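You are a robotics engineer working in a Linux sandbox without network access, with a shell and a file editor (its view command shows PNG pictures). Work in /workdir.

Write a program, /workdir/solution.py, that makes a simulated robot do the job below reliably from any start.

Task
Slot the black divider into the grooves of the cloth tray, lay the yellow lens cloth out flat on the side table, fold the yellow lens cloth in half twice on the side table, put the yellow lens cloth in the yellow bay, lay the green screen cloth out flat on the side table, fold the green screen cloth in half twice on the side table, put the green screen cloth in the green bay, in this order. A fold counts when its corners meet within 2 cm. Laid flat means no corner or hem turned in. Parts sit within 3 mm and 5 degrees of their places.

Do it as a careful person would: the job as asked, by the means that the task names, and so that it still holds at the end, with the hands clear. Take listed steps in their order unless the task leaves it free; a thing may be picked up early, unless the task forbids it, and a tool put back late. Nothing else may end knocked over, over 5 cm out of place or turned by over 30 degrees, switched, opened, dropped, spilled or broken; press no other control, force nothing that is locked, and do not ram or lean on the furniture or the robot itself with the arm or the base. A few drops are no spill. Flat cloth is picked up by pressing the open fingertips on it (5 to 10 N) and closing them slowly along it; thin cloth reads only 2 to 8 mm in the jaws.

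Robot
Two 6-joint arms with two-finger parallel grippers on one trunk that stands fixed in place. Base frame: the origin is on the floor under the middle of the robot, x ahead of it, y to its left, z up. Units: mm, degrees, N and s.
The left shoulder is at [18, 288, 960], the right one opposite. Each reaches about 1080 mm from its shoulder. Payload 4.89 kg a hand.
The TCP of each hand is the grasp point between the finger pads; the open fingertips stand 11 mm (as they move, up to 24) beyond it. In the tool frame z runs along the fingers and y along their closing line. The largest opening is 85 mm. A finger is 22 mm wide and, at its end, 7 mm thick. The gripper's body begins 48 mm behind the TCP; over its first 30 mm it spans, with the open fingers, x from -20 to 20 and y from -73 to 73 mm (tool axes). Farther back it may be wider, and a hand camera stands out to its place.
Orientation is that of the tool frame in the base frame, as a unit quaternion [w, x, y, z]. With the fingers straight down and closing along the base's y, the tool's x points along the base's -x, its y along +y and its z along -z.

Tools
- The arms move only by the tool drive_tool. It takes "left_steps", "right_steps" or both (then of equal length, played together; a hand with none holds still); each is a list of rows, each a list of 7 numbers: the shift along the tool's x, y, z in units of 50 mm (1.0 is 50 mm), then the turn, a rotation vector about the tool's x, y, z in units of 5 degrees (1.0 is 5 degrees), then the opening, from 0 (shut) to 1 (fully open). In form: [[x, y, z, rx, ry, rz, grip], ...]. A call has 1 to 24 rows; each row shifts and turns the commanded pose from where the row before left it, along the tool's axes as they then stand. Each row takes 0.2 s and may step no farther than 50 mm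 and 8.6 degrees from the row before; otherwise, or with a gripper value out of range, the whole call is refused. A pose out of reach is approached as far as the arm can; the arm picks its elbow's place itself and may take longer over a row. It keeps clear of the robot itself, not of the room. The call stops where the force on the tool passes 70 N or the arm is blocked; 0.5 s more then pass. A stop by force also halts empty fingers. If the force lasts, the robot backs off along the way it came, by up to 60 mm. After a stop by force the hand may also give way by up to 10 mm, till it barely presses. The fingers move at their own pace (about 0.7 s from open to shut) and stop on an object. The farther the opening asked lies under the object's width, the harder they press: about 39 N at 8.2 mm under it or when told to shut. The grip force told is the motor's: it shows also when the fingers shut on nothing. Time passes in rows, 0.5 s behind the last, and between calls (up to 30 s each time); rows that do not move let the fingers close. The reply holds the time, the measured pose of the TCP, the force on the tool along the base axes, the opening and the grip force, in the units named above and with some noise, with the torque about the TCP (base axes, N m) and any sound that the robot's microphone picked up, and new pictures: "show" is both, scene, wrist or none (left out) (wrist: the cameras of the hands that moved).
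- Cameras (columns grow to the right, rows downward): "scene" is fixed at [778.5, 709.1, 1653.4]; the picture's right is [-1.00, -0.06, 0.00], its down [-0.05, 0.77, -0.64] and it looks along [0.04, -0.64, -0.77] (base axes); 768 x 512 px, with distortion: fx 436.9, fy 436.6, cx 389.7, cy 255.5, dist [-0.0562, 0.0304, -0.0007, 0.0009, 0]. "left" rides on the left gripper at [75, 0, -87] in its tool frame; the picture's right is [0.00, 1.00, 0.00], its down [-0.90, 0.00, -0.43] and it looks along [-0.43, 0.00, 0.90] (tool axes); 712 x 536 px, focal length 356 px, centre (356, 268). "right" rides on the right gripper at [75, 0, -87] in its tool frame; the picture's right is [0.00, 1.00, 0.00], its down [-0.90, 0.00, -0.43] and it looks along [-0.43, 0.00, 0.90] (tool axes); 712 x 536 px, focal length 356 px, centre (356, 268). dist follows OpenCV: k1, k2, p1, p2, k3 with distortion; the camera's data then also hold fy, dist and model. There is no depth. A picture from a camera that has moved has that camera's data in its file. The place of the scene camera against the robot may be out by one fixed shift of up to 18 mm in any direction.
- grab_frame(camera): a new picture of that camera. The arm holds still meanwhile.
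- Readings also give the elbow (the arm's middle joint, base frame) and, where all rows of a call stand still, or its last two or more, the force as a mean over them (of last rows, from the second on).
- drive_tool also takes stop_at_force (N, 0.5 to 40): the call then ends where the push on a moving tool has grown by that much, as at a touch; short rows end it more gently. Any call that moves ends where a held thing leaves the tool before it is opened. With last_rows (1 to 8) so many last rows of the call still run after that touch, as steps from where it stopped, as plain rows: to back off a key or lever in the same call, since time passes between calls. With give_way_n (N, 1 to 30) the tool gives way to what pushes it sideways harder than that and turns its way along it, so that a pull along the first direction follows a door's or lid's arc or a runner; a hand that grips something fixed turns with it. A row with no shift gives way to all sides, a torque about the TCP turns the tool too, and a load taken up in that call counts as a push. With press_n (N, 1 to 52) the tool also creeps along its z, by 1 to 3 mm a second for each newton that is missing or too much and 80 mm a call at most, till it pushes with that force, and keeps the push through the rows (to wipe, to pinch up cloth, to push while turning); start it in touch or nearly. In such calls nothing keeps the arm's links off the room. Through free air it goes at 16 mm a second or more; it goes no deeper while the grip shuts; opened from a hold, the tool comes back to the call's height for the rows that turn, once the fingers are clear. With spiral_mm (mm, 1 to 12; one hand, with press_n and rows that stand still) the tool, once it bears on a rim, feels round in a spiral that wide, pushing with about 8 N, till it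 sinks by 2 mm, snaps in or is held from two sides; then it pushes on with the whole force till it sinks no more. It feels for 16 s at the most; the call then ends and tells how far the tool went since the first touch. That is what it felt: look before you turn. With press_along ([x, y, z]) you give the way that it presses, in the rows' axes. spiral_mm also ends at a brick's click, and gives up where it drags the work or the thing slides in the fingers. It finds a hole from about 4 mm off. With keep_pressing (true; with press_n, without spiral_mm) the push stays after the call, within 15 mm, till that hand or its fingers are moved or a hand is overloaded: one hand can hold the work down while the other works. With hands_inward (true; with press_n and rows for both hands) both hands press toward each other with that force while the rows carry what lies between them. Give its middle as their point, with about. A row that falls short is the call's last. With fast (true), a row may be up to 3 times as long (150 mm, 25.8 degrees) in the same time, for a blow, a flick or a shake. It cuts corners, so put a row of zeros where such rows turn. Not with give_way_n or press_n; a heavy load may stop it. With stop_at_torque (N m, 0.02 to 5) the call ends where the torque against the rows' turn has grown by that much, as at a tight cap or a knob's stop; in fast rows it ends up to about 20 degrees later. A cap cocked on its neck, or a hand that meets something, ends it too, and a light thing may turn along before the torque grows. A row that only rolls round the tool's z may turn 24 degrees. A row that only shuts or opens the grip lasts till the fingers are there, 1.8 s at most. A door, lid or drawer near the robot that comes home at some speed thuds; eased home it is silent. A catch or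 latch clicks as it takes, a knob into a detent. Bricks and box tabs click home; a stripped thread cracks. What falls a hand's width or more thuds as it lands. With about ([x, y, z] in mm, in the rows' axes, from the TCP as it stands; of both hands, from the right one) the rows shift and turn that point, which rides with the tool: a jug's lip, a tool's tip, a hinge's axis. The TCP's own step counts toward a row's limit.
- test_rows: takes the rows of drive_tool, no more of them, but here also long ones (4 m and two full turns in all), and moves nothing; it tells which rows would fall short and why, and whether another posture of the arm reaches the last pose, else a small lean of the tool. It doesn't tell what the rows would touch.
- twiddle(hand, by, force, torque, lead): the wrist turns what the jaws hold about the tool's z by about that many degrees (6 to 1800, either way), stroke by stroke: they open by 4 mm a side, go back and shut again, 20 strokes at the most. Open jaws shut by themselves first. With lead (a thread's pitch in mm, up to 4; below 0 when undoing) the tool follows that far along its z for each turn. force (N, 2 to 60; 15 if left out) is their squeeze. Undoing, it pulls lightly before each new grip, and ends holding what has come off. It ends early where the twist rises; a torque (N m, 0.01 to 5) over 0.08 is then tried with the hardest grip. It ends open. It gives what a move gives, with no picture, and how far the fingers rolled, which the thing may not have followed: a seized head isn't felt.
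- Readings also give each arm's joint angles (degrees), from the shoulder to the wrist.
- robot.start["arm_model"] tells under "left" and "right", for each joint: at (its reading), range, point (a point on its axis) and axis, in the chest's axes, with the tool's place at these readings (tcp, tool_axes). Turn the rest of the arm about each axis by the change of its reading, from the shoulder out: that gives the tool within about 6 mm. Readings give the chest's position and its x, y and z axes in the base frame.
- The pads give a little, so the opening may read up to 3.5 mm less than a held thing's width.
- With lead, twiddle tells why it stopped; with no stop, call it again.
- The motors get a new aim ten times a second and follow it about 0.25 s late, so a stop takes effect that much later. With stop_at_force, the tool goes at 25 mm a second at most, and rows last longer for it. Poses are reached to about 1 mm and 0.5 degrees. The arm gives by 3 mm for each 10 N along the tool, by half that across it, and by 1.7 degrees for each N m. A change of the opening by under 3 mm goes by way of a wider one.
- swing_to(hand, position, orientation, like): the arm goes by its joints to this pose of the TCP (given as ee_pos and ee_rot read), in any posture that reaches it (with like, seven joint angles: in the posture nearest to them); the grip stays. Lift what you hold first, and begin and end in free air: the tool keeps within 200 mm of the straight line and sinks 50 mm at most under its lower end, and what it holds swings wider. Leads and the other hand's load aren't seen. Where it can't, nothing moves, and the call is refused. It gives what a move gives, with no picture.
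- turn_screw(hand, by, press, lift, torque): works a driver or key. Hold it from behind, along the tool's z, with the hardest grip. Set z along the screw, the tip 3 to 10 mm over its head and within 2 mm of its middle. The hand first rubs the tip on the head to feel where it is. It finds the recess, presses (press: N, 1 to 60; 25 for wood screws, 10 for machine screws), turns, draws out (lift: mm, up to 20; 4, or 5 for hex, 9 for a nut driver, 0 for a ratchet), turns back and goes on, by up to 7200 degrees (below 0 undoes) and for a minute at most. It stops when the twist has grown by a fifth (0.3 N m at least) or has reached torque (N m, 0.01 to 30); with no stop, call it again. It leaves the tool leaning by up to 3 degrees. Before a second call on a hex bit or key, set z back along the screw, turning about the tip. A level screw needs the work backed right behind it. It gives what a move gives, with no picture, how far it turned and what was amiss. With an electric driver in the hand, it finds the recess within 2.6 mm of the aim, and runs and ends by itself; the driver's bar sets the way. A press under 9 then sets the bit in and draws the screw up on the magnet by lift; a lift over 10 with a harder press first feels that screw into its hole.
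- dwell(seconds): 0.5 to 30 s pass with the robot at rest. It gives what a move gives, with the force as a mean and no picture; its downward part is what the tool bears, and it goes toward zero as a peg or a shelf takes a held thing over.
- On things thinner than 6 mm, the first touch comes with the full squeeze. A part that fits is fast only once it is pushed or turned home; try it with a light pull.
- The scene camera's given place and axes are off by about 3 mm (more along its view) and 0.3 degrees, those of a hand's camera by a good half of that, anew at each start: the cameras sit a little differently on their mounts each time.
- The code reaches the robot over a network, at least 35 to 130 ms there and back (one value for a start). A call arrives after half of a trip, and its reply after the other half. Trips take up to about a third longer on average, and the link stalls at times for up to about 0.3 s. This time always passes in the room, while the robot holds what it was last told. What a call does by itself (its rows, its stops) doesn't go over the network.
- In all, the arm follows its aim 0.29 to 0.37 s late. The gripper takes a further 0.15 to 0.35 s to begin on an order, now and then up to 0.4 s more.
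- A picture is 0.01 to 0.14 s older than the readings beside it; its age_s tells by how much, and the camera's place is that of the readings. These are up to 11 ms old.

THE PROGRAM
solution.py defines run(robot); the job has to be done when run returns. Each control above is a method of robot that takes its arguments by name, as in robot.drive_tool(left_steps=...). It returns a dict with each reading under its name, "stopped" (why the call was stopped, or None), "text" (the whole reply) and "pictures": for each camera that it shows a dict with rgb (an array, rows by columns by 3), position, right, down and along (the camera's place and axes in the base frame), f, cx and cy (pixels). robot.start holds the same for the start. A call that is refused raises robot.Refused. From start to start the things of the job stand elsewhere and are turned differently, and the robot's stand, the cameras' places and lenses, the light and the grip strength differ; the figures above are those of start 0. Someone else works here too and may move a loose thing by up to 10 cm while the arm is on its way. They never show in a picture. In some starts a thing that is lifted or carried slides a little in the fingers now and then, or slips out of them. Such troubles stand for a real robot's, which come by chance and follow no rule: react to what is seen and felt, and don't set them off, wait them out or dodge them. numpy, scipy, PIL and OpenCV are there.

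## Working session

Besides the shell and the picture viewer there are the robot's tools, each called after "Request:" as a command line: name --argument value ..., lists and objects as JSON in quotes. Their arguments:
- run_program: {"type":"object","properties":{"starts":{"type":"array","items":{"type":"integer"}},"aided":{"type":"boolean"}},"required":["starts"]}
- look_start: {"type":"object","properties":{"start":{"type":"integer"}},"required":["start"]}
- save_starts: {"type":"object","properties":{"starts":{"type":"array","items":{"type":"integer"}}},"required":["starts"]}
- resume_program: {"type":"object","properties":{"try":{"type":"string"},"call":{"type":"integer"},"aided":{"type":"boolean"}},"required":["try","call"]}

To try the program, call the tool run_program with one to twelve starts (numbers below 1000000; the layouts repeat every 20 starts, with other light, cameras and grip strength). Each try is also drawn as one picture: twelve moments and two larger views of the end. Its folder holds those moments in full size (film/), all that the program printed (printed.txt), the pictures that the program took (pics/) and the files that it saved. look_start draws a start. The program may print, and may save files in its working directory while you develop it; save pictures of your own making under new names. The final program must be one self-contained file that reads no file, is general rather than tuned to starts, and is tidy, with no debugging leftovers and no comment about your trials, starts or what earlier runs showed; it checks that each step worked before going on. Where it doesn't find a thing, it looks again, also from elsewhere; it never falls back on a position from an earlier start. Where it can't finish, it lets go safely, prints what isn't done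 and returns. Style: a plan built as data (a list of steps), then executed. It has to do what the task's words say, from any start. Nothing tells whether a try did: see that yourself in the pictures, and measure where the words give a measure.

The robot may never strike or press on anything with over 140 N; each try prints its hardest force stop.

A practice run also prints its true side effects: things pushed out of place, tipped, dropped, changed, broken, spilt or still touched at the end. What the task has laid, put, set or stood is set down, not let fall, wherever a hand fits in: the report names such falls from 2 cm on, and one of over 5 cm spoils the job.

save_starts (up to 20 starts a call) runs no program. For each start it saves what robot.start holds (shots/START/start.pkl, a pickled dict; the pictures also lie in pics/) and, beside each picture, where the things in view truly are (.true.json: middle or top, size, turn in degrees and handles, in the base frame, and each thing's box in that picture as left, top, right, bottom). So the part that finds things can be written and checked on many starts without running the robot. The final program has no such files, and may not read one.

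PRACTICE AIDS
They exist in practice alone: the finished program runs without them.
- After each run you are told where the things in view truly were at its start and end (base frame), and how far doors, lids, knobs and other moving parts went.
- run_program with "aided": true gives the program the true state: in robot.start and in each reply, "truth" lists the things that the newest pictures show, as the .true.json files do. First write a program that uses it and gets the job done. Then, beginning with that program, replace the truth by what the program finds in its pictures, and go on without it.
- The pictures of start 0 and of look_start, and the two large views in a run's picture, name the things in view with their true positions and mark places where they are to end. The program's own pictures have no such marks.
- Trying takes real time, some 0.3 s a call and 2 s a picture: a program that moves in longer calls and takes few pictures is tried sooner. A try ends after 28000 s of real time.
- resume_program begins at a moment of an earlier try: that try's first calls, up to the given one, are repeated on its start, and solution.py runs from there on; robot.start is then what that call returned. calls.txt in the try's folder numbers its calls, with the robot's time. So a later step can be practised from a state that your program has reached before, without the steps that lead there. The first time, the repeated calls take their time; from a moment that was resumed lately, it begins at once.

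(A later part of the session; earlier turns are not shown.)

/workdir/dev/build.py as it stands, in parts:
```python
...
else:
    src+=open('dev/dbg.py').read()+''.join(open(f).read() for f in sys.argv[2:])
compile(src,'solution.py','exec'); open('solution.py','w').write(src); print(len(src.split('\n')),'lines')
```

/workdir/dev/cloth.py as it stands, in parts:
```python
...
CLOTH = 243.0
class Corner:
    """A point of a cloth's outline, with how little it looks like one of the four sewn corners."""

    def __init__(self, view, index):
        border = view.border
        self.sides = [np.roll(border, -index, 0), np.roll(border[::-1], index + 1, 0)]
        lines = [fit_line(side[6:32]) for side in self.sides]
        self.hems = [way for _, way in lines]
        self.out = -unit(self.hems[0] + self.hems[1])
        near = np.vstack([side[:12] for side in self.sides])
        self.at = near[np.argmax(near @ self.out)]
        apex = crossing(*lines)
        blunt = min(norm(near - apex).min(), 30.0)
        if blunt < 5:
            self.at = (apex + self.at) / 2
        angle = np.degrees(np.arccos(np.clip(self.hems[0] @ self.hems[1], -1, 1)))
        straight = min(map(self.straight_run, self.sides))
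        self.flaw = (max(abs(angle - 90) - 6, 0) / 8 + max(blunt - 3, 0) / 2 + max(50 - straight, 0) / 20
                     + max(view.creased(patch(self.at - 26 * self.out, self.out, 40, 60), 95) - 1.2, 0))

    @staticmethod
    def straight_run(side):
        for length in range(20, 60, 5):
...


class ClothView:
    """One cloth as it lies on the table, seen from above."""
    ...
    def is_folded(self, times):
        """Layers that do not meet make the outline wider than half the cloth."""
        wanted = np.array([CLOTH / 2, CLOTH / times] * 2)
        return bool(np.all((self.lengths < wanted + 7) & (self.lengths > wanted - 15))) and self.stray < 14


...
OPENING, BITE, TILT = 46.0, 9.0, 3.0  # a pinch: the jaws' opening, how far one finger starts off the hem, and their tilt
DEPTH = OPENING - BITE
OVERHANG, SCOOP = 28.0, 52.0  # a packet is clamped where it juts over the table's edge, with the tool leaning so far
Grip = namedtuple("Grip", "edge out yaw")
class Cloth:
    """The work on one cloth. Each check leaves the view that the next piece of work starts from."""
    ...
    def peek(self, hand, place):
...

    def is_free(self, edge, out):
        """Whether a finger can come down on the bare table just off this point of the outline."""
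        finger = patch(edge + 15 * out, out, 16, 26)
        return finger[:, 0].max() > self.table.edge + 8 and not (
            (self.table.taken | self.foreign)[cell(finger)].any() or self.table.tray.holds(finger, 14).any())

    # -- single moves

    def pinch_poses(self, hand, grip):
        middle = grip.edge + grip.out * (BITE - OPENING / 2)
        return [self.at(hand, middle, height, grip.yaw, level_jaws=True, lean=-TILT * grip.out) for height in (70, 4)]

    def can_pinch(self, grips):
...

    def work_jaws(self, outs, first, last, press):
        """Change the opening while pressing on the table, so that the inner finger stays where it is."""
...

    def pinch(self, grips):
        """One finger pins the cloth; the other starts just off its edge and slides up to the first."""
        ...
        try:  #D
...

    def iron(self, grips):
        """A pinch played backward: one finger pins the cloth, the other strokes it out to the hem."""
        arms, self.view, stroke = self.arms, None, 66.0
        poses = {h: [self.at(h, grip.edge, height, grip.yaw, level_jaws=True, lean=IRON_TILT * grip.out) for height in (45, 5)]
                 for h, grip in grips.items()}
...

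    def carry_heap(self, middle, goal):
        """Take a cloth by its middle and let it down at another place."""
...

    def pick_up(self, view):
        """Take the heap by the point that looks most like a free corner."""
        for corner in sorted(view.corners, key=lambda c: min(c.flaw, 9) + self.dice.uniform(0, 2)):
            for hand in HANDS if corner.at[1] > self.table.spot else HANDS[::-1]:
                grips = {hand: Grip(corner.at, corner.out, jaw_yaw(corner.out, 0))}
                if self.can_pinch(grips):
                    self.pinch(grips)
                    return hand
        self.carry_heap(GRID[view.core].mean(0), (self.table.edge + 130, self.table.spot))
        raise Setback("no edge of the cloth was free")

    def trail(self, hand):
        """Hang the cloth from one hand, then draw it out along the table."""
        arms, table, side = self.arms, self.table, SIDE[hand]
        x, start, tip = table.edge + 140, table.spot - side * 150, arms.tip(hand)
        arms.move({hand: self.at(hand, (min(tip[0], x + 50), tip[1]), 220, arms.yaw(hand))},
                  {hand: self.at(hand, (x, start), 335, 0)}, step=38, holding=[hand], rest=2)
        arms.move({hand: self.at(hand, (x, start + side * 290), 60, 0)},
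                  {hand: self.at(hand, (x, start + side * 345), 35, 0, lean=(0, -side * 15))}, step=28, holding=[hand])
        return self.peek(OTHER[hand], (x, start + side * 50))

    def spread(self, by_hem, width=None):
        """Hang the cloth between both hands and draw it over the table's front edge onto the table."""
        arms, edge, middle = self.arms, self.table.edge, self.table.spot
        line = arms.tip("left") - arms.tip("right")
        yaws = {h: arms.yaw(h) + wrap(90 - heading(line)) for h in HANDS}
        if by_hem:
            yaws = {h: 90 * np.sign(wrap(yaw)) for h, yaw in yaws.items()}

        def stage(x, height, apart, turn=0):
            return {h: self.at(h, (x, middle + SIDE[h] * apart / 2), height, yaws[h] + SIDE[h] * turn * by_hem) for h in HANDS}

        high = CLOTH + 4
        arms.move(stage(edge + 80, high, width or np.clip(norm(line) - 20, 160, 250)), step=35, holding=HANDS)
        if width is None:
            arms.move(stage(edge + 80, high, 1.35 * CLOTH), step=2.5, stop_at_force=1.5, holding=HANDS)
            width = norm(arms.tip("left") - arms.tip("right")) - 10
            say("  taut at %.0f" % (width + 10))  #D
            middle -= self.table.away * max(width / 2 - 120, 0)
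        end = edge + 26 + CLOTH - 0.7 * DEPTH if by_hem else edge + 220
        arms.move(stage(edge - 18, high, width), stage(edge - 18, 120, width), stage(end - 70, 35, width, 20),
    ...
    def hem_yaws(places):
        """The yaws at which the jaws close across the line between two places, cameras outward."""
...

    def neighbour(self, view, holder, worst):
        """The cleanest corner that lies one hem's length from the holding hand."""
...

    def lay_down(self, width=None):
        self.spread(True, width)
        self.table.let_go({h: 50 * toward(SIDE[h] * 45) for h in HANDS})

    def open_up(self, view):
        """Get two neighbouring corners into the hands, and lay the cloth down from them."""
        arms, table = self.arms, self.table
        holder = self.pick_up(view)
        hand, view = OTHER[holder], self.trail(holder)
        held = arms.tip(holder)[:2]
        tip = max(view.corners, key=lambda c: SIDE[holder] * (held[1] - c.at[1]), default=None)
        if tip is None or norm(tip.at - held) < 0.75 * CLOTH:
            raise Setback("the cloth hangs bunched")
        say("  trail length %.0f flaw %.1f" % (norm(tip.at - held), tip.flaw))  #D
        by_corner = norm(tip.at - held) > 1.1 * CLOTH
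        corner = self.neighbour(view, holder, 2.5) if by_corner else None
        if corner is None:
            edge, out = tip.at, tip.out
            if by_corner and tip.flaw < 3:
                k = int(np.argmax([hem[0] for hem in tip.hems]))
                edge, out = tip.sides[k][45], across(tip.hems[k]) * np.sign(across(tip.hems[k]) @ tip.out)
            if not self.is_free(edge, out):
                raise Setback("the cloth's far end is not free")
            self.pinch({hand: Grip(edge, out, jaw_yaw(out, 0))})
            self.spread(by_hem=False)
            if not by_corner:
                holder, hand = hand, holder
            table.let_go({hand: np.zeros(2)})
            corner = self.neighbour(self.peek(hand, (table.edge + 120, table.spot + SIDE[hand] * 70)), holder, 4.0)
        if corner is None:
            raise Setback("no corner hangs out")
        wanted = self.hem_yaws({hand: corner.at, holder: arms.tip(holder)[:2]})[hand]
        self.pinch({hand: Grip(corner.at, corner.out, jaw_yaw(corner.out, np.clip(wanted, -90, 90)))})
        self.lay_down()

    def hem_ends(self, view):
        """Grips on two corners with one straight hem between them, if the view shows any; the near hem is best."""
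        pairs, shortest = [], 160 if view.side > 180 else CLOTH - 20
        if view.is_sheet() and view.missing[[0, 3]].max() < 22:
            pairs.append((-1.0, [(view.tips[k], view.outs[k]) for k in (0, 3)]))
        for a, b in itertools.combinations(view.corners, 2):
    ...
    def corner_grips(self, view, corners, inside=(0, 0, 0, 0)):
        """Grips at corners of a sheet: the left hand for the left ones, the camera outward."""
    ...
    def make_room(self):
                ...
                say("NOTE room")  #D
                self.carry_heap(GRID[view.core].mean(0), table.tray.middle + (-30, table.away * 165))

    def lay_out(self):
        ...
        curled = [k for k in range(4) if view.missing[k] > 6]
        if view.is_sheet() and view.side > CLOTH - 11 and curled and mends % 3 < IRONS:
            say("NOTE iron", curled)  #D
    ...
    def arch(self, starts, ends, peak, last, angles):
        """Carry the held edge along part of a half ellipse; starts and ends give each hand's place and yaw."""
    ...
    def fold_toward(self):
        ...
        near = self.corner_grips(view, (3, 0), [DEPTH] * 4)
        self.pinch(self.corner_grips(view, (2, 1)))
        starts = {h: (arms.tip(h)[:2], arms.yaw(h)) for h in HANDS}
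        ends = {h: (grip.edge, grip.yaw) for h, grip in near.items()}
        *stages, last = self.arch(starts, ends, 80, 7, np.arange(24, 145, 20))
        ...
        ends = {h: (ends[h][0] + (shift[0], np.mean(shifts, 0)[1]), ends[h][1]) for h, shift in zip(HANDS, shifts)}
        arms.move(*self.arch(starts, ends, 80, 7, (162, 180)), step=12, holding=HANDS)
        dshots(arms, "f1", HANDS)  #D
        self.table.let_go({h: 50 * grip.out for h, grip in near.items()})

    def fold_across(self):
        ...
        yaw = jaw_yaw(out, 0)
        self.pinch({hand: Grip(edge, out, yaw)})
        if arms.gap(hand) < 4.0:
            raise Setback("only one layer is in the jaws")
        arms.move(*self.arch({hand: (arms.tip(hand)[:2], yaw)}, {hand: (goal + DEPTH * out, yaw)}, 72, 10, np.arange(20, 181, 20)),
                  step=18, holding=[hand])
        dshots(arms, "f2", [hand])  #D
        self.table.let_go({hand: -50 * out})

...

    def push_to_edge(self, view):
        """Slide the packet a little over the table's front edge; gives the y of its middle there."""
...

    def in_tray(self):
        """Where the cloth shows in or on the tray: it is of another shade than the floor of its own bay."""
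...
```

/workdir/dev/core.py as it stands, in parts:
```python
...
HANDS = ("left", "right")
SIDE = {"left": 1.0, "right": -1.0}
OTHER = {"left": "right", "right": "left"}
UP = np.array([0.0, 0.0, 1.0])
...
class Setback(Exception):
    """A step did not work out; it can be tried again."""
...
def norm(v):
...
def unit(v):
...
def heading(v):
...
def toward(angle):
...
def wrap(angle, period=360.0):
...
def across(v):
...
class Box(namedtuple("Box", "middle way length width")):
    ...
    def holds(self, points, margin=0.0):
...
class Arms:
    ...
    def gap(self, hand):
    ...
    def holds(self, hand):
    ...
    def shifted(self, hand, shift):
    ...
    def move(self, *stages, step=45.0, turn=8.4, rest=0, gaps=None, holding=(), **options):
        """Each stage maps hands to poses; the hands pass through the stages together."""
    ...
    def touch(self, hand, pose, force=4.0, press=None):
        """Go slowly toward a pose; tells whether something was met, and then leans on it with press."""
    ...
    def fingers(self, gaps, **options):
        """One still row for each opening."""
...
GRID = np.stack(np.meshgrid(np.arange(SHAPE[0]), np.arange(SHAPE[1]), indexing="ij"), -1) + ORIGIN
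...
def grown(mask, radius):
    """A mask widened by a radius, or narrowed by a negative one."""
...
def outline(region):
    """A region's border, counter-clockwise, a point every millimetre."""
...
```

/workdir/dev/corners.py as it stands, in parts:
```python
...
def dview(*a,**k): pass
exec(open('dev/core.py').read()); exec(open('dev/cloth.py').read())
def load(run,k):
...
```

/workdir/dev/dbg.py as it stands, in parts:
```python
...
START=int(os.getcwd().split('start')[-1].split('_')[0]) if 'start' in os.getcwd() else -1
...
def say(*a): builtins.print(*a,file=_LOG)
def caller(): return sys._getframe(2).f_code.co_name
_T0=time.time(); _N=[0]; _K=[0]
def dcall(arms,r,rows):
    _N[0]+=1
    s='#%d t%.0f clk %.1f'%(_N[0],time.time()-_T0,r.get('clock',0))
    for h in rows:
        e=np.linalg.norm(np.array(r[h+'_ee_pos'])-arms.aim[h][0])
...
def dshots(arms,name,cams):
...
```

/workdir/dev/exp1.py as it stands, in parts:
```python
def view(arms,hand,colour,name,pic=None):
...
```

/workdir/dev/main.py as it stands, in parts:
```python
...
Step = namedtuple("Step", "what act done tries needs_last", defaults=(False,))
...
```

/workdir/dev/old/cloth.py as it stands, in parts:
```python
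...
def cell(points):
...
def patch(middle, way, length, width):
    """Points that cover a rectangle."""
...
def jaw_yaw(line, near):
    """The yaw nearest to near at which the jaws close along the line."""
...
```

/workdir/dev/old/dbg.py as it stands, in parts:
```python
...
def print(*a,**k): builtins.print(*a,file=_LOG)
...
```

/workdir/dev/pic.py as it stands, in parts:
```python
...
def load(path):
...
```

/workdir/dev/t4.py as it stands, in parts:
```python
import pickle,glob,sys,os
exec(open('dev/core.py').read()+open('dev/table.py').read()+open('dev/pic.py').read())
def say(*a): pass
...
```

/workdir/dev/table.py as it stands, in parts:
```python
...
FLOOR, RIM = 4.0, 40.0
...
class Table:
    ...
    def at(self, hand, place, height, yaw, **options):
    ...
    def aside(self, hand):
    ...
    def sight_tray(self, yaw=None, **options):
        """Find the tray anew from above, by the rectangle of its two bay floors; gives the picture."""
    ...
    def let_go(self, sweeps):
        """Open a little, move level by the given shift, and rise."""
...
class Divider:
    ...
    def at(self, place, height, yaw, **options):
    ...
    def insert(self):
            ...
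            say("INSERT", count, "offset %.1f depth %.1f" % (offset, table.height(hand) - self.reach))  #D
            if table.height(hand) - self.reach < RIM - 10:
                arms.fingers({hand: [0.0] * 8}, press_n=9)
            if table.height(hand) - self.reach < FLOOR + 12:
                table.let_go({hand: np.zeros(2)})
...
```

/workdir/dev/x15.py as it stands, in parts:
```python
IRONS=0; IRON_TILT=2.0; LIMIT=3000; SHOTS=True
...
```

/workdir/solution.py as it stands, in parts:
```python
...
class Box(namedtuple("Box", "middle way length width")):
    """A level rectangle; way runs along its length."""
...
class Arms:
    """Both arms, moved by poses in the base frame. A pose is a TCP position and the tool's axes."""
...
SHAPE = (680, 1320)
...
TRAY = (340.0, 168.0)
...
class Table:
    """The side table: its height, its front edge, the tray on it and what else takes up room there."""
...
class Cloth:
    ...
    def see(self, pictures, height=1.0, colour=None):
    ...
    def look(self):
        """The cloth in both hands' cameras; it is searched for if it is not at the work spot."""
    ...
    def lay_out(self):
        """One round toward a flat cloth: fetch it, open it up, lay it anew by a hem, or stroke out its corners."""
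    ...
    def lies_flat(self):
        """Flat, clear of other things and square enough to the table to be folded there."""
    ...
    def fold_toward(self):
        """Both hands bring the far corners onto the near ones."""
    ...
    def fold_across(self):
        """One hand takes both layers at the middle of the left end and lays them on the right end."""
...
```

View /workdir/dev/g.png

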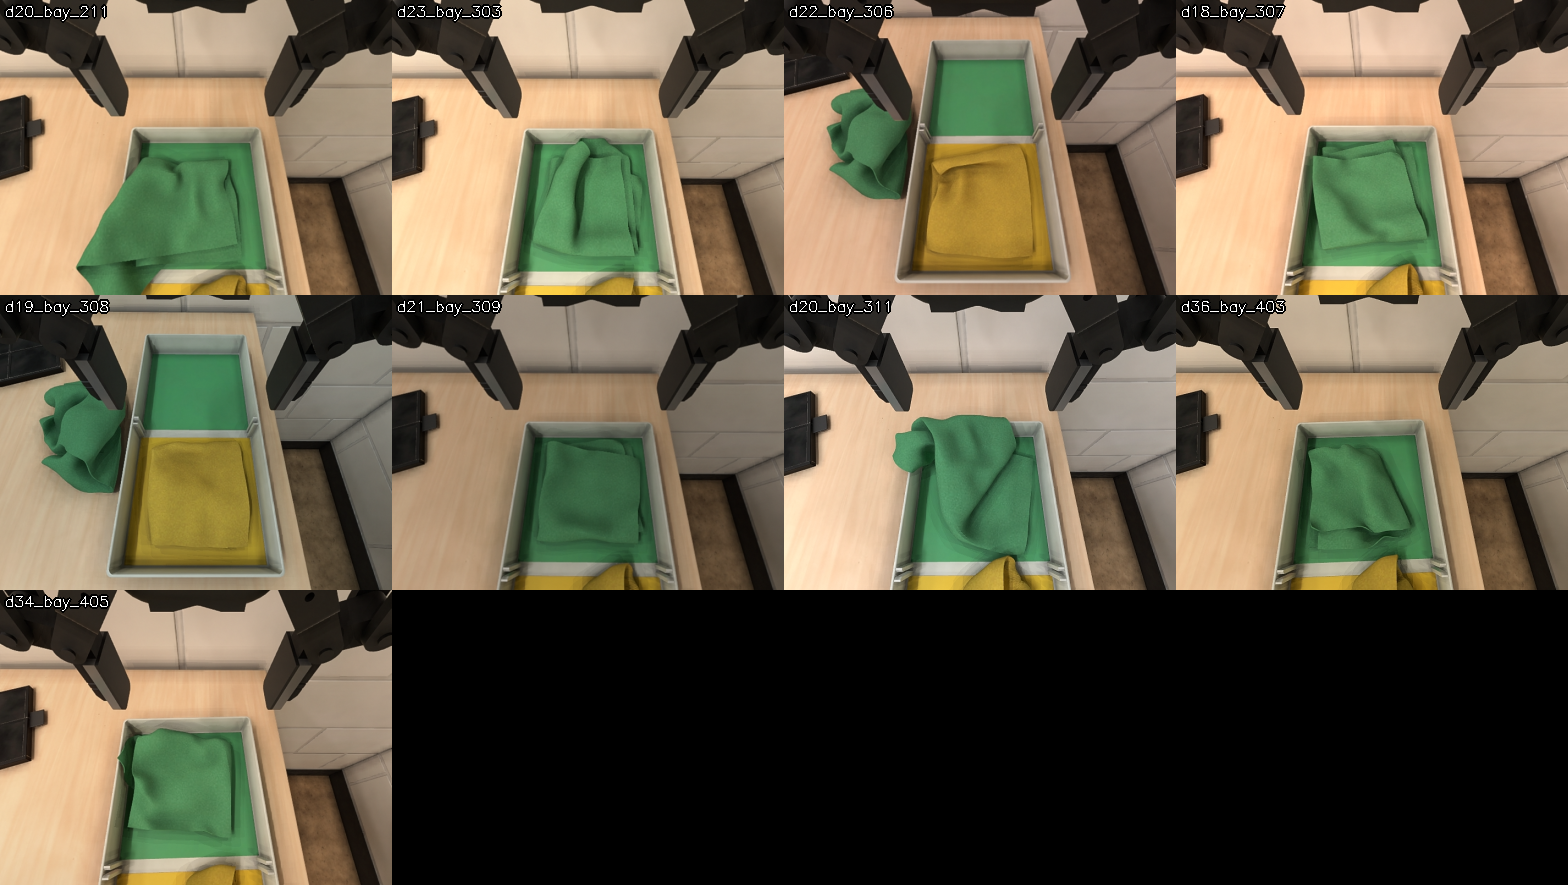

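```bash
cd /workdir; for d in runs/016_* runs/017_*; do echo $(basename $d) $(grep -h "^INSERT" $d/log.txt | awk '{printf "%s:%s/%s ", $2,$4,$6}') " | " $(grep -h "^TRAY" $d/log.txt | sed 's/.*middle=array(\(\[[^]]*\]\)).*error/\1/' | cut -c1-70); done; python - <<'E'
import glob,re
H=[];D=[]
for f in sorted(glob.glob('runs/017_*/log.txt')):
    mode=None;w=None
    for l in open(f):
        if l.startswith('NOTE D'): mode='D'
        if l.startswith('NOTE A'): mode='A'
        if 'taut at' in l:
            w=int(l.split()[-1])
            if mode=='D': D.append(w)
        if l.strip().startswith('view') and ' look ' in l and mode=='A' and w:
            H.append((w,int(l.split()[4]))); mode=None
print(sorted(D)); print(sorted(H))
E
```

```text
016_start700 0:0.5/36.3 1:0.5/5.7  |  [ 819.11981201, -454.33919144] [-0.11812537 0.12066222 0.00101496]
016_start701 0:-29.8/40.7 1:-0.8/6.7  |  [ 819.74999237, -455.12475967] [-1.12896485 0.74361281 -0.00583788]
016_start702 0:-2.2/37.8 1:-2.2/38.7 2:-2.0/39.0 3:-2.2/14.8  |  [ 820.6161499 , -455.59980774] [ 1.90126291 -0.37847322 -0.00537688]
016_start703 0:-0.2/4.0  |  [ 819.5 , -454.5774498] [ 2.63936159 0.49626994 -0.00746011]
016_start704 0:-1.0/37.9 1:-1.0/37.4 2:-0.8/4.7  |  [ 819.2674408, -455.4788475] [ 1.47795384 -0.46283172 -0.00273806]
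016_start705 0:1.0/15.2  |  [ 819.7853241 , -454.97350693] [1.74081398 1.20975624 0. ]
017_start706 0:-3.5/37.2 1:-2.0/41.8 2:-2.0/13.0  |  [ 819.9469986 , -454.24180603] [1.48391706 0.54461242 0.00155249]
017_start707 0:0.5/12.0  |  [ 819.5 , -454.04773331] [ 4.87954126e-01 1.49658897e+00 -1.364
017_start708 0:-0.8/38.7 1:-0.8/37.5 2:-0.8/40.0 3:-0.8/36.5 4:-0.5/40.0 5:-0.8/40.0 6:-0.8/39.2 7:-0.8/39.6 0:-1.8/16.1  |  [ 819.86147308, -456.20577621] [-1.24517832e-02 1.86152755e+00 5.012
017_start709 0:-3.0/37.7 1:-2.5/38.1 2:-1.8/29.3  |  [ 819.49998474, -454.92327881] [-1.55883772 0.00441129 0.00220175]
017_start710 0:0.0/36.1 1:-2.2/2.8  |  [ 819.60532379, -453.6362381 ] [ 1.85496987 -3.11061418 0. ]
017_start711 0:1.0/37.5 1:0.8/39.0 2:1.2/24.9  |  [ 820.00892639, -455.25788879] [-2.02291295 -0.50542956 -0.00215746]
017_start712 0:0.8/37.2 1:1.0/37.4 2:0.8/37.2 3:0.8/15.4  |  [ 819.99999237, -455.14255524] [ 2.36024894 -0.99333482 0. ]
017_start713 0:-2.5/21.7  |  [ 820.62648773, -456.00001144] [0.4992879 0.12929935 0. ]
017_start714 0:-2.8/11.8  |  [ 820.25 , -454.14356995] [ 0.40340056 -0.25114071 -0.00206767]
017_start715 0:-12.1/38.1 1:-0.5/43.8 2:-0.2/41.9 3:-0.5/23.6  |  [ 821.48160553, -455.65684128] [-0.87641107 0.74745021 -0.00286572]
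017_start716 0:0.5/5.4  |  [ 819.94351196, -455.29013824] [ 1.94874983 1.75718961 -0.0055057 ]
017_start717 0:-2.0/37.7 1:-1.8/36.4 2:-2.0/39.8 3:-2.0/36.0 4:-1.8/4.2  |  [ 818.70106506, -454.88799286] [3.87294383e-01 4.99922189e-01 1.583050
[232, 236, 241, 241, 245, 253, 264, 266, 267, 270, 272, 272, 273, 275, 275, 275, 276, 276, 277, 277, 277, 277, 277, 278, 280, 282, 283, 283, 285, 285, 286, 286, 287, 287, 287, 287, 288, 288, 288, 288, 289, 290, 290, 292, 292, 293, 293, 294, 294, 294, 295, 295, 296, 296, 297, 297, 297, 298, 298, 298, 298, 298, 300, 300, 300, 301, 301, 302, 304, 304, 304, 305, 305, 306, 306, 307, 308, 308, 308, 309, 310, 311, 313, 322, 322, 323, 325, 327, 328]
[(145, 144), (155, 202), (156, 159), (156, 193), (156, 220), (162, 128), (162, 164), (164, 211), (165, 167), (167, 148), (169, 171), (169, 235), (172, 161), (174, 214), (175, 213), (177, 154), (178, 211), (179, 166), (179, 214), (182, 164), (183, 121), (183, 232), (186, 202), (190, 155), (190, 161), (192, 219), (192, 235), (193, 231), (194, 167), (194, 231), (196, 162), (197, 228), (200, 227), (202, 234), (203, 228), (208, 166), (208, 236), (209, 236), (213, 195), (216, 238), (233, 220), (237, 233), (241, 199), (266, 121), (266, 195), (272, 166), (273, 196), (275, 187), (275, 193), (276, 178), (277, 146), (277, 156), (277, 184), (280, 210), (283, 148), (283, 179), (284, 184), (285, 145), (285, 174), (286, 181), (287, 187), (287, 189), (288, 180), (288, 194), (289, 180), (293, 182), (293, 193), (295, 203), (296, 201), (297, 181), (298, 161), (298, 186), (298, 188), (305, 181), (306, 155), (308, 170), (309, 188), (310, 204), (311, 144), (313, 168), (322, 145)]
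```

```bash
cd /workdir; grep -h "left the tool" runs/01[0-7]_*/log.txt | wc -l; for f in runs/01[1267]_*/log.txt; do grep -H -n "left the tool" $f | cut -c1-260; done | head -50
```

```text
18
runs/011_start400/log.txt:54:#35 drive 8.2s clk 92.5 L[8] [695, 23, 862] e151 F[1.4, -0.8, -3.0] g2.6 R[8] [708, -167, 863] e152 F[3.1, -2.4, -3.3] g0.4 STOP row 5 (right hand): the held thing left the tool;
runs/011_start406/log.txt:168:#113 drive 20.4s clk 281.1 L[22] [782, 69, 792] e54 F[-0.3, -0.2, 1.0] g0.3 R[22] [781, -242, 790] e54 F[1.0, 1.3, 1.1] g1.9 STOP row 21 (left hand): the held thing left the tool;
runs/011_start409/log.txt:236:#155 drive 5.3s clk 401.1 L[12] [746, 49, 765] e9 F[0.0, -0.6, 1.1] g25.2 STOP row 5 (left hand): the held thing left the tool; 
runs/012_start528/log.txt:8:#8 drive 4.2s clk 17.3 R[9] [802, -408, 872] e51 F[0.0, -0.9, -0.4] g0.0 STOP row 8 (right hand): the held thing left the tool;
runs/016_start700/log.txt:78:#51 t156 clk 112.3 L[20] [778, -38, 1020] e182 F[0.9, 0.1, -0.2] g0.6 STOP stopped in row 12 (left hand): the held thing left the tool; the comma
runs/016_start702/log.txt:112:#73 t198 clk 151.9 L[3] [951, 59, 776] e11 F[1.3, -0.6, -0.4] g0.0 STOP stopped in row 3 (left hand): the held thing left the tool; the comman
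runs/017_start709/log.txt:385:#259 t2308 clk 658.1 L[12] [692, 71, 1005] e7 F[-0.6, -0.6, -0.6] g1.8 R[12] [691, -180, 1006] e6 F[0.3, -0.1, 0.9] g0.2 STOP stopped in row 12 (right hand): the held thing left the tool; the comm
runs/017_start710/log.txt:255:#168 t1599 clk 455.8 L[12] [700, -37, 767] e1 F[-0.3, 0.3, 1.9] g3.2 STOP stopped in row 10 (left hand): the held thing left the tool; the comma
runs/017_start712/log.txt:179:#119 t953 clk 294.6 L[3] [825, -12, 773] e14 F[-0.2, 0.5, -0.4] g0.0 STOP stopped in row 3 (left hand): the held thing left the tool; the comman
runs/017_start714/log.txt:56:#35 t156 clk 95.1 R[6] [644, -62, 857] e2 F[-0.4, -0.6, 0.1] g0.0 STOP stopped in row 6 (right hand): the held thing left the tool; the comma
runs/017_start714/log.txt:150:#96 t530 clk 246.2 R[12] [729, -103, 766] e16 F[-0.4, -0.1, 1.2] g3.1 STOP stopped in row 10 (right hand): the held thing left the tool; the comm
runs/017_start716/log.txt:453:#310 t2861 clk 809.5 R[12] [717, -66, 767] e2 F[0.2, 0.4, 0.7] g3.3 STOP stopped in row 10 (right hand): the held thing left the tool; the comm
runs/017_start717/log.txt:115:#76 t310 clk 171.1 R[3] [786, -127, 783] e4 F[-1.1, 0.4, -0.3] g0.0 STOP stopped in row 3 (right hand): the held thing left the tool; the comma
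```

```bash
cd /workdir; for f in runs/01[67]_*/log.txt; do grep -H -B2 "SETBACK the grip was lost" $f | grep -v "SETBACK\|^--" | paste - - | grep -v "PINCH" | cut -c1-420; done | head -30; cat runs/017_start714/printed.txt | head
```

```text
runs/017_start709/log.txt-NOTE D2	runs/017_start709/log.txt-#259 t2308 clk 658.1 L[12] [692, 71, 1005] e7 F[-0.6, -0.6, -0.6] g1.8 R[12] [691, -180, 1006] e6 F[0.3, -0.1, 0.9] g0.2 STOP stopped in row 12 (right hand): the held thing left the tool; the comm
runs/017_start714/log.txt-#18 t91 clk 51.0 R[6] [720, -202, 859] e1 F[0.0, 0.3, -0.8] g2.8	runs/017_start714/log.txt-#19 t95 clk 53.4 R[8] [644, -57, 833] e2 F[0.0, -0.8, -0.3] g0.0
runs/017_start714/log.txt-#34 t154 clk 92.9 R[1] [644, -62, 790] e2 F[0.9, -0.5, 0.1] g2.9	runs/017_start714/log.txt-#35 t156 clk 95.1 R[6] [644, -62, 857] e2 F[-0.4, -0.6, 0.1] g0.0 STOP stopped in row 6 (right hand): the held thing left the tool; the comma
Not done: lay the yellow cloth out flat
```

```bash
cd /workdir; cp dev/cloth.py dev/old/cloth_017.py; cp dev/table.py dev/old/table_017.py; python - <<'E'
import re
s=open('dev/cloth.py').read()
def rep(a,b,n=1):
    global s
    assert s.count(a)>=1,a
    assert n==0 or s.count(a)==n,(a,s.count(a))
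    s=s.replace(a,b)
def between(a,b,new):
    global s
    i=s.index(a); j=s.index(b,i); s=s[:i]+new+s[j:]

rep('''        wanted = np.array([CLOTH / 2, CLOTH / times] * 2)
        return bool(np.all((self.lengths < wanted + 7) & (self.lengths > wanted - 15))) and self.stray < 14
''','''        excess = self.lengths - [CLOTH / 2, CLOTH / times] * 2
        return bool(np.all((excess < ((7, 12, 7, 12), (7, 12, 12, 7))[times - 1]) & (excess > -15))) and self.stray < 14
''')
between('    def is_free(self','    # -- single moves','''    def is_free(self, edge, out):
        """Whether the fingers find only this cloth and the bare table around this point of the outline."""
        finger, jaws = patch(edge + 15 * out, out, 16, 26), patch(edge - 11 * out, out, 68, 28)
        return finger[:, 0].max() > self.table.edge + 8 and not (
            (self.table.taken | self.foreign)[cell(jaws)].any() or self.table.tray.holds(jaws, 14).any())

''')
rep('''    def pinch_poses(self, hand, grip):
        middle = grip.edge + grip.out * (BITE - OPENING / 2)
''','''    def pinch_poses(self, hand, grip, opening=OPENING):
        middle = grip.edge + grip.out * (BITE - opening / 2)
''')
between('    def pinch(self','    def iron(','''    def pinch(self, grips, opening=OPENING):
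        """One finger pins the cloth; the other starts just off its edge and slides up to the first. Tells whether that caught it."""
        arms, self.view = self.arms, None
        poses = {h: self.pinch_poses(h, grip, opening) for h, grip in grips.items()}
        idle = {h: self.table.aside(h) for h in HANDS if h not in grips and not arms.holds(h)}
        arms.move({**{h: poses[h][0] for h in grips}, **idle}, {h: poses[h][1] for h in grips}, gaps=dict.fromkeys(grips, opening))
        self.work_jaws({h: grip.out for h, grip in grips.items()}, opening, 0.0, 7)
        g0 = {h: arms.gap(h) for h in grips}  #D
        arms.move({h: arms.shifted(h, 20 * UP) for h in grips}, step=8)
        say("PINCH", caller(), [(h[0], g0[h], arms.gap(h)) for h in grips])  #D
        return all(map(arms.holds, grips))

    def grasp(self, grips):
        if not self.pinch(grips):
            raise Setback("the pinch missed the cloth")

''')
rep('''    def carry_heap(self, middle, goal):''','''    def handle(self, view):
        """The point of a heap that is nearest to its middle and has nothing else beneath it."""
        points = GRID[view.core]
        crowded = grown(self.table.taken | ~grown(view.region, 2) & self.foreign, 45)[view.core]
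        return points[np.argmin(norm(points - points.mean(0)) + 500 * crowded)]

    def carry_heap(self, middle, goal):''')
between('    def pick_up(self','    @staticmethod\n    def hem_yaws','''    def pick_up(self, view):
        """Take the heap by the point that looks most like a free corner; the ends of a whole diagonal are sure to be corners."""
        def doubt(corner):
            return min(corner.flaw, 9) + self.dice.uniform(0, 2) - 8 * (norm(view.border - corner.at).max() > 1.2 * CLOTH)
        for corner in sorted(view.corners, key=doubt):
            for hand in HANDS if corner.at[1] > self.table.spot else HANDS[::-1]:
                grips = {hand: Grip(corner.at, corner.out, jaw_yaw(corner.out, 0))}
                if self.can_pinch(grips):
                    self.grasp(grips)
                    return hand
        self.carry_heap(self.handle(view), (self.table.edge + 130, self.table.spot))
        raise Setback("no edge of the cloth was free")

    def trail(self, hand):
        """Hang the cloth from one hand, then draw it out along the table."""
        arms, table, side = self.arms, self.table, SIDE[hand]
        x, start, tip = table.edge + 140, table.spot - side * 150, arms.tip(hand)
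        if vary("T", 0, 1):  #D
            arms.move({hand: self.at(hand, (min(tip[0], x + 50), tip[1]), 220, arms.yaw(hand))},  #D
                      {hand: self.at(hand, (table.edge + 60, start + side * 20), 335, 0)}, step=38, holding=[hand])  #D
            path = [(-15, -130, 300), (-15, -130, 190), (170, -10, 70), (245, 150, 35)]  #D
            arms.move(*({hand: self.at(hand, (table.edge + a, table.spot + side * b), c, 0)} for a, b, c in path), step=30, holding=[hand])  #D
            return  #D
        arms.move({hand: self.at(hand, (min(tip[0], x + 50), tip[1]), 220, arms.yaw(hand))},
                  {hand: self.at(hand, (x, start), 335, 0)}, step=38, holding=[hand], rest=2)
        arms.move({hand: self.at(hand, (x, start + side * 290), 60, 0)},
                  {hand: self.at(hand, (x, start + side * 345), 35, 0, lean=(0, -side * 15))}, step=28, holding=[hand])

    def both(self, ahead, height, width, yaws):
        """The hands side by side over the work spot, so far beyond the table's front edge."""
        table = self.table
        middle = table.spot - table.away * max(width / 2 - 120, 0)
        return {h: self.at(h, (table.edge + ahead, middle + SIDE[h] * width / 2), height, yaws[h]) for h in HANDS}

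    def level_yaws(self):
        """The hands' yaws once the line between them is turned parallel to the table's edge."""
        turn = wrap(90 - heading(self.arms.tip("left") - self.arms.tip("right")))
        return {h: wrap(self.arms.yaw(h) + turn) for h in HANDS}

    def stretch(self, yaws, least):
        """Lift the cloth and part the hands till it is taut; gives the width at which it hangs easy."""
        arms = self.arms
        width = np.clip(norm(arms.tip("left") - arms.tip("right")) - 20, least, 250)
        arms.move(self.both(80, CLOTH + 4, width, yaws), step=35, holding=HANDS)
        arms.move(self.both(80, CLOTH + 4, 1.35 * CLOTH, yaws), step=2.5, stop_at_force=1.5, holding=HANDS)
        say("  taut at %.0f" % norm(arms.tip("left") - arms.tip("right")))  #D
        return norm(arms.tip("left") - arms.tip("right")) - 10

    def drape(self, width, yaws, end, low, turn=0):
        """Draw the cloth that hangs between the hands over the table's front edge onto the table."""
        path = [(-18, CLOTH + 4, 0), (-18, 120, 0), (end - 70, 35, 0.45), (end, low, 1)]
        self.arms.move(*(self.both(ahead, height, width, {h: yaws[h] + SIDE[h] * turn * share for h in HANDS})
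                         for ahead, height, share in path), step=26, holding=HANDS)

''')
between('    def neighbour(self','    def hem_ends(','''    def lay_down(self, width=None):
        """Lay the cloth down from two neighbouring corners."""
        yaws = {h: np.copysign(90, yaw) for h, yaw in self.level_yaws().items()}
        if width is None:
            width = self.stretch(yaws, 160)
        else:
            self.arms.move(self.both(80, CLOTH + 4, width, yaws), step=35, holding=HANDS)
        low, sweep = vary("R", (1, 50), (6, 50), (10, 0))  #D
        self.drape(width, yaws, CLOTH - 8, low, 45)
        self.table.let_go({h: sweep * toward(SIDE[h] * 45) for h in HANDS})

    def open_up(self, view):
        """Hand the cloth on from tip to tip till the hands have two neighbouring corners, and lay it down from them."""
        arms, table = self.arms, self.table
        holder, worst, opening = self.pick_up(view), 0.0, 38.0
        self.trail(holder)
        for _ in range(6):
            hand, held = OTHER[holder], arms.tip(holder)[:2]
            corners = self.peek(hand, (table.edge + 125, table.spot + SIDE[hand] * 60)).corners
            reach = {c: norm(c.at - held) / CLOTH for c in corners if self.is_free(c.at, c.out) and SIDE[hand] * (c.at - held)[1] > 60}
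            tip = max(reach, key=reach.get, default=None)
            if tip is None or reach[tip] < 0.62:
                raise Setback("the cloth hangs bunched")
            say("  trail length %.0f flaw %.1f worst %.1f" % (reach[tip] * CLOTH, tip.flaw, worst))  #D
            diagonal = reach[tip] > 1.1
            neighbours = [c for c in reach if 0.68 < reach[c] < 1.03 and c.flaw < max(worst, 2.5 * diagonal)]
            if neighbours:
                corner = min(neighbours, key=lambda c: c.flaw + c.at[0] / 15)
                yaw = jaw_yaw(corner.out, np.clip(self.hem_yaws({hand: corner.at, holder: held})[hand], -90, 90))
                say("NOTE N%.1f" % corner.flaw)  #D
                if self.pinch({hand: Grip(corner.at, corner.out, yaw)}, opening):
                    self.lay_down()
                    return
                opening = OPENING
            elif self.pinch({hand: Grip(tip.at, tip.out, jaw_yaw(tip.out, 0))}):
                yaws = {h: SIDE[h] * 80 for h in HANDS} if diagonal and vary("D", 1, 1, 0) else self.level_yaws()
                width = self.stretch(yaws, 215 if diagonal else 140)
                self.drape(width, yaws, 220 if diagonal else 238, 4)
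                table.let_go({holder: np.zeros(2)})
                holder, worst = hand, 9.0 if width > CLOTH else 4.0
        raise Setback("no two neighbouring corners were found")

''')
rep('''self.carry_heap(GRID[view.core].mean(0), table.tray.middle''','''self.carry_heap(GRID[view.core].mean(0), table.tray.middle''')
rep('mends % 3 < IRONS','mends % 3 < 2'); rep('IRON_TILT * grip.out','2 * grip.out')
rep('''            self.pinch(grips)
            self.lay_down(norm''','''            self.grasp(grips)
            self.lay_down(norm''')
rep('self.pinch(self.corner_grips(view, (2, 1)))','self.grasp(self.corner_grips(view, (2, 1)))')
rep('ends = {h: (grip.edge, grip.yaw) for h, grip in near.items()}','ends = {h: (grip.edge - (5, 0), grip.yaw) for h, grip in near.items()}')
rep('''        arms.move(*self.arch(starts, ends, 80, 7, (162, 180)), step=12, holding=HANDS)
        dshots(arms, "f1", HANDS)  #D
        self.table.let_go({h: 50 * grip.out for h, grip in near.items()})
''','''        low, sweep = vary("F", (7, 50), (12, 45), (8, 0))  #D
        arms.move(*self.arch(starts, ends, 80, low, (162, 180)), step=12, holding=HANDS)
        self.table.let_go({h: sweep * grip.out for h, grip in near.items()})
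''')
rep('self.pinch({hand: Grip(edge, out, yaw)})\n        if arms.gap(hand) < 4.0','self.grasp({hand: Grip(edge, out, yaw)})\n        if arms.gap(hand) < 4.0')
rep('''{hand: (goal + DEPTH * out, yaw)}''','''{hand: (goal + (DEPTH - 5) * out, yaw)}''')
rep('''        dshots(arms, "f2", [hand])  #D
        self.table.let_go({hand: -50 * out})''','''        self.table.let_go({hand: -vary("G", 50, 50, 0) * out})''')
between('    def push_to_edge(','    def in_tray(','''    def push_to_edge(self, view, overhang):
        """Slide the packet a little over the table's front edge; gives its outline there."""
        arms, table, hand = self.arms, self.table, self.table.tray_hand
        near, far = view.quad[[0, 3]].mean(0), view.quad[[1, 2]].mean(0)
        goal = table.edge - overhang + far[0] - near[0]
        if far[0] > goal + 4:
            arms.move(*({hand: self.at(hand, far + (24, 0), height, 0)} for height in (60, 2)), gaps={hand: 56.0})
            arms.fingers({hand: [56.0] * 2}, press_n=3)
            arms.move({hand: arms.shifted(hand, (goal + 11 - arms.tip(hand)[0], 0, 0))}, step=8, press_n=3)
            arms.move({hand: arms.shifted(hand, (6, 0, 40))}, step=20)
        return self.peek(hand, (table.edge + 45, near[1])).quad

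    def stow(self):
        arms, table, hand, view, self.view = self.arms, self.table, self.table.tray_hand, self.view, None
        picture = table.sight_tray()
        self.empty_bay = self.empty_bay or picture
        xstow(self, view)  #D

''')
open('dev/cloth.py','w').write(s)

s=open('dev/table.py').read()
rep('''            if table.height(hand) - self.reach < RIM - 10:
                arms.fingers({hand: [0.0] * 8}, press_n=9)
''','''            if table.height(hand) - self.reach > RIM - 10:
                arms.fingers({hand: [0.0] * 2}, press_n=9, spiral_mm=3)
                say("  SPIRAL depth %.1f" % (table.height(hand) - self.reach))  #D
            if table.height(hand) - self.reach < RIM - 10:
                arms.fingers({hand: [0.0] * 8}, press_n=9)
''')
open('dev/table.py','w').write(s)

s=open('dev/dbg.py').read()
rep('def caller(): return sys._getframe(2).f_code.co_name','''def caller():
    f=sys._getframe(2)
    return (f.f_back if f.f_code.co_name=='grasp' else f).f_code.co_name
_RNG=np.random.default_rng(abs(START)+7)
def vary(tag,*options):
    k=int(_RNG.integers(len(options))); say('VARY %s%d'%(tag,options.index(options[k]))); return options[k]''')
open('dev/dbg.py','w').write(s)
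E
cat > dev/x16.py <<'E'
LIMIT=3600
_ORDER=[START%4]
def xstow(self,view):
    arms,table,hand=self.arms,self.table,'right'
    kind='ABCE'[_ORDER[0]%4]; _ORDER[0]+=1
    say('VARY S'+kind)
    bay=table.bay(self.colour)
    if kind in 'CE':
        way=unit(view.quad[1]+view.quad[2]-view.quad[0]-view.quad[3])
        goal=bay.way*np.sign(bay.way[0])
        if kind=='E': way,goal=across(way),across(goal)
        middle=view.quad.mean(0); yaw=jaw_yaw(way,45); G=vary('g',0.0,10.0)
        arms.move(*({hand:self.at(hand,middle,h,yaw,level_jaws=True)} for h in (70,16)),gaps={hand:80.0})
        arms.fingers({hand:[80.0]*6},press_n=8)
        arms.fingers({hand:np.linspace(80,G,20)},press_n=8)
        g0=arms.gap(hand); f0=arms.now['right_gripper_force']
        arms.move({hand:arms.shifted(hand,30*UP)},{hand:self.at(hand,middle,130,yaw)},step=15)
        say('PINCH stow',[('r',g0,arms.gap(hand))],f0,arms.now['right_gripper_force'])
        yaw=jaw_yaw(goal,45)
        arms.move({hand:self.at(hand,bay.middle,130,yaw,level_jaws=True)},step=30,rest=1)
        dshots(arms,'hang',[hand])
        arms.move({hand:self.at(hand,bay.middle,28,yaw,level_jaws=True)},step=14)
        arms.touch(hand,self.at(hand,bay.middle,FLOOR,yaw,level_jaws=True),force=2.5)
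        dshots(arms,'down',[hand])
        arms.fingers({hand:np.linspace(arms.gap(hand)+3,80,14)},press_n=3)
        arms.move({hand:arms.shifted(hand,100*UP)},step=20)
        return
    G=vary('g',6.0,6.0,0.0)
    if kind=='A':
        quad=self.push_to_edge(view,28)
        place,inward=np.array([table.edge+2,quad[[0,3],1].mean()]),np.array([1.0,0.0]); way=-across(bay.way)*np.sign(across(bay.way)[1]); off=CLOTH/4-37; wall=78
    else:
        quad=self.push_to_edge(view,33)
        inward=toward(45); place=np.array([table.edge-7,quad[0,1]+26]); way=unit(-across(bay.way)*np.sign(across(bay.way)[1])-bay.way*np.sign(bay.way[0])); off=86-44; wall=100
    yaw=jaw_yaw(inward,100); back=toward(90+SCOOP)
    arms.move(*({hand:self.at(hand,place+d*back[0]*inward,5+d*back[1],yaw,lean=SCOOP*inward)} for d in (110,50,0)),gaps={hand:72.0})
    arms.fingers({hand:[50.0,30.0,18.0,12.0,G,G]})
    g0=arms.gap(hand); f0=arms.now['right_gripper_force']
    arms.move({hand:self.at(hand,place+10*inward,50,yaw,lean=SCOOP*inward)},{hand:self.at(hand,place+(60,0),175,yaw,lean=20*inward)},step=20)
    say('PINCH stow',[('r',g0,arms.gap(hand))],f0,arms.now['right_gripper_force'])
    yaw=jaw_yaw(way,150)
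    def over(s,height): return {hand:self.at(hand,bay.middle+s*way,height,yaw,lean=-12*way)}
    arms.move(over(-wall-45,175),step=30,rest=1)
    dshots(arms,'hang',[hand])
    reply=arms.move(over(-wall,100),over(-wall/3,66),over(off,FLOOR+10),step=12)
    dshots(arms,'down',[hand])
    arms.fingers({hand:20.0})
    arms.move(over(off+11,24),over(off+20,60),over(off+24,110),step=12)
def dplan(job,table):
    more=[]
    for k in range(6):
        cloth=Cloth(table,'green')
        more+=[Step("lay the green cloth out flat",cloth.lay_out,cloth.lies_flat,70),Step("fold the green cloth in half",cloth.fold_toward,partial(cloth.is_folded,1),10,True),
               Step("fold the green cloth in half again",cloth.fold_across,partial(cloth.is_folded,2),10,True),Step("put the green cloth in the green bay",cloth.stow,cloth.is_stowed,6,True)]
    return job+more
_folded=ClothView.is_folded
ClothView.is_folded=lambda self,times: bool(np.all(abs(self.lengths-[CLOTH/2,CLOTH/times]*2)<16)) and self.stray<18
E
python dev/build.py dev dev/x16.py; cat dev/lint.py | head -20; python dev/lint.py
```

```text
1510 lines
import dis,builtins,types,re,sys
src=open('solution.py').read(); code=compile(src,'solution.py','exec'); g={}
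exec(code,g)
used=set(); attrs=set()
def walk(c):
    for i in dis.get_instructions(c):
        if i.opname in('LOAD_GLOBAL','LOAD_NAME'):
            used.add(i.argval)
            if i.opname=='LOAD_GLOBAL' and i.argval not in g and not hasattr(builtins,i.argval): print('undefined',i.argval,c.co_name)
        if i.opname in('LOAD_ATTR','LOAD_METHOD'): attrs.add(i.argval)
    for k in c.co_consts:
        if isinstance(k,types.CodeType): walk(k)
walk(code)
print('unused',[n for n in g if n not in used and n not in('run','__builtins__','__doc__')])
for n,c in g.items():
    if isinstance(c,type) and c.__module__=='builtins':
        print(end=''.join('unused method %s.%s\n'%(n,m) for m,f in vars(c).items() if isinstance(f,(types.FunctionType,staticmethod)) and m not in attrs and not m.startswith('_')))
print('longest line',max(map(len,src.split('\n'))))
unused ['OVERHANG', 'traceback', '_folded']
longest line 258
```

```bash
cd /workdir; sed -i 's/for h in (70,16)),gaps={hand:80.0})/for h in (70,4)),gaps={hand:80.0})/' dev/x16.py; python dev/build.py dev dev/x16.py; ls shots | head -3; cat > dev/fake.py <<'E'
# kinematic stand-in for the robot: catches typos, bad rows and unreachable places
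import pickle,os,sys,glob,numpy as np,tempfile
from scipy.spatial.transform import Rotation as Rt
W='/workdir/'
g={}; os.chdir(tempfile.mkdtemp(prefix='fake')); exec(compile(open(W+'solution.py').read(),'solution.py','exec'),g); globals().update(g)
class Fake:
    class Refused(Exception): pass
    def __init__(s):
        s.start=pickle.load(open(sorted(glob.glob(W+'shots/*/start.pkl'))[0],'rb')); s.n=dict(s.start); s.pics=None; s.thick=5.0
    def drive_tool(s,show='none',**k):
        for h in ('left','right'):
            rows=k.get(h+'_steps')
            if not rows: continue
            assert len(rows)<=24
            w,x,y,z=s.n[h+'_ee_rot']; R=Rt.from_quat([x,y,z,w]); p=np.array(s.n[h+'_ee_pos'],float)
            for r in rows:
                assert np.linalg.norm(r[:3])<=1 and np.linalg.norm(r[3:6])*5<=8.6 and 0<=r[6]<=1,r
                p=p+R.apply(np.array(r[:3])*50); R=R*Rt.from_rotvec(np.array(r[3:6])*5,degrees=True)
            x,y,z,w=R.as_quat(); s.n.update({h+'_ee_pos':p.tolist(),h+'_ee_rot':[w,x,y,z],h+'_finger_gap':max(rows[-1][6]*85,s.thick)})
        s.n['clock']+=0.2*len(k.get('left_steps') or k.get('right_steps'))+0.7
        return dict(s.n,stopped=None,text='',pictures=s.pics)
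    def grab_frame(s,camera): return dict(pictures=s.pics)
def world(colour='yellow'):
    r=Fake(); t=Table(Arms(r)); t.z=740.0; t.edge=610.0; t.spot=-55.0; t.tray=Box(np.array([820.,-455]),np.array([1.,0]),*TRAY); t.tray_hand='right'; t.away=1.0; t.felt=True
    t.taken=np.zeros(SHAPE,bool); t.top=(GRID[...,0]>610)&(GRID[...,0]<1110)&(GRID[...,1]>-565)&(GRID[...,1]<495); t.cloths=np.zeros(SHAPE,bool); t.camera_error=np.zeros(3)
    return r,t,Cloth(t,colour)
def show(r,name):
    p=pickle.load(open(W+'runs/'+name,'rb'))['pictures']; r.pics=dict(left=p[0],right=p[-1]); return p
E
cat > dev/f1.py <<'E'
exec(open('/workdir/dev/fake.py').read())
for colour in ('yellow','green'):
  for k in range(4):
    r,t,c=world(); v=c.see(show(r,'016_start701/v15_quarter.pkl'),7); c.peek=lambda *a:v; c.colour=colour
    g['xstow'](c,v)
r,t,c=world(); show(r,'016_start701/v10_look.pkl'); v=c.look()
for k in range(3):
    try: c.open_up(v)
    except Setback as e: print('SB',e)
c.lies_flat(); c.fold_toward(); c.view=c.see(show(r,'016_start701/v13_half.pkl')); print(g['_folded'](c.view,1)); c.fold_across()
show(r,'016_start701/v23_look.pkl'); c.colour,c.other='green','yellow'; c.look(); c.lay_out(); print(c.handle(c.look()))
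E
python dev/f1.py | grep -v "^#" | cut -c1-150
```

```text
1510 lines
0
1
10
VARY SE
VARY g1
PINCH stow [('r', 10.0, 10.0)] 0.1 0.1
VARY SA
VARY g0
PINCH stow [('r', 6.0, 6.0)] 0.1 0.1
VARY SB
VARY g0
PINCH stow [('r', 6.0, 6.0)] 0.1 0.1
VARY SC
VARY g1
PINCH stow [('r', 10.0, 10.0)] 0.1 0.1
VARY SE
VARY g0
PINCH stow [('r', 5.0, 5.0)] 0.1 0.1
VARY SA
VARY g0
PINCH stow [('r', 6.0, 6.0)] 0.1 0.1
VARY SB
VARY g0
PINCH stow [('r', 6.0, 6.0)] 0.1 0.1
VARY SC
VARY g1
PINCH stow [('r', 10.0, 10.0)] 0.1 0.1
  view d17 look side 240 sides [232, 245, 243, 241] miss [5.2, 4.4, 2.8, 3.3] stray 5.8 crease 0.9 1.7 mid [773.0, -62.0] flaws [0.0, np.float64(0.2),
PINCH pick_up [('l', 5.0, 5.0)]
VARY T1
  view d18 peek side 240 sides [232, 245, 243, 241] miss [5.2, 4.3, 3.2, 3.5] stray 5.9 crease 0.9 1.8 mid [773.0, -61.0] flaws [0.0, np.float64(0.2),
  trail length 342 flaw 0.5 worst 0.0
PINCH open_up [('r', 5.0, 5.0)]
VARY D2
  taut at 328
  view d19 peek side 242 sides [234, 248, 246, 241] miss [5.7, 2.1, 3.5, 3.2] stray 6.5 crease 0.9 1.7 mid [774.0, -62.0] flaws [0.0, np.float64(0.2),
  trail length 352 flaw 0.0 worst 9.0
NOTE N0.8
PINCH open_up [('l', 5.0, 5.0)]
  taut at 328
VARY R0
PINCH pick_up [('l', 5.0, 5.0)]
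VARY T0
  view d20 peek side 240 sides [232, 245, 243, 241] miss [5.2, 4.3, 3.2, 3.5] stray 5.9 crease 0.9 1.8 mid [773.0, -61.0] flaws [0.0, np.float64(0.2),
  trail length 342 flaw 1.2 worst 0.0
PINCH open_up [('r', 5.0, 5.0)]
VARY D0
  taut at 328
  view d21 peek side 242 sides [234, 248, 246, 241] miss [5.7, 2.1, 3.5, 3.2] stray 6.5 crease 0.9 1.7 mid [774.0, -62.0] flaws [0.0, np.float64(0.2),
  trail length 352 flaw 0.0 worst 9.0
NOTE N0.8
PINCH open_up [('l', 5.0, 5.0)]
  taut at 328
VARY R1
PINCH pick_up [('r', 5.0, 5.0)]
VARY T0
  view d22 peek side 242 sides [234, 248, 246, 241] miss [5.7, 2.1, 3.5, 3.2] stray 6.5 crease 0.9 1.7 mid [774.0, -62.0] flaws [0.0, np.float64(0.2),
  trail length 348 flaw 0.2 worst 0.0
NOTE N1.5
SB a place is out of reach
  view d23 look side 240 sides [232, 245, 243, 241] miss [5.2, 4.4, 2.8, 3.3] stray 5.8 crease 0.9 1.7 mid [773.0, -62.0] flaws [0.0, np.float64(0.2),
PINCH fold_toward [('l', 5.0, 5.0), ('r', 5.0, 5.0)]
  slid [-0.8  2.6]
  slid [-0.7 -0.6]
VARY F1
True
PINCH fold_across [('l', 5.0, 5.0)]
VARY G0
  view d24 look side 235 sides [224, 240, 234, 240] miss [3.2, 2.5, 1.2, 2.6] stray 9.0 crease 0.8 1.1 mid [775.0, -74.0] flaws [0.0, 0.0, np.float64(
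NOTE relay
PINCH lay_out [('l', 5.0, 5.0), ('r', 5.0, 5.0)]
VARY R0
  view d25 look side 235 sides [224, 240, 234, 240] miss [3.2, 2.5, 1.2, 2.6] stray 9.0 crease 0.8 1.1 mid [775.0, -74.0] flaws [0.0, 0.0, np.float64(
[774. -75.]
```

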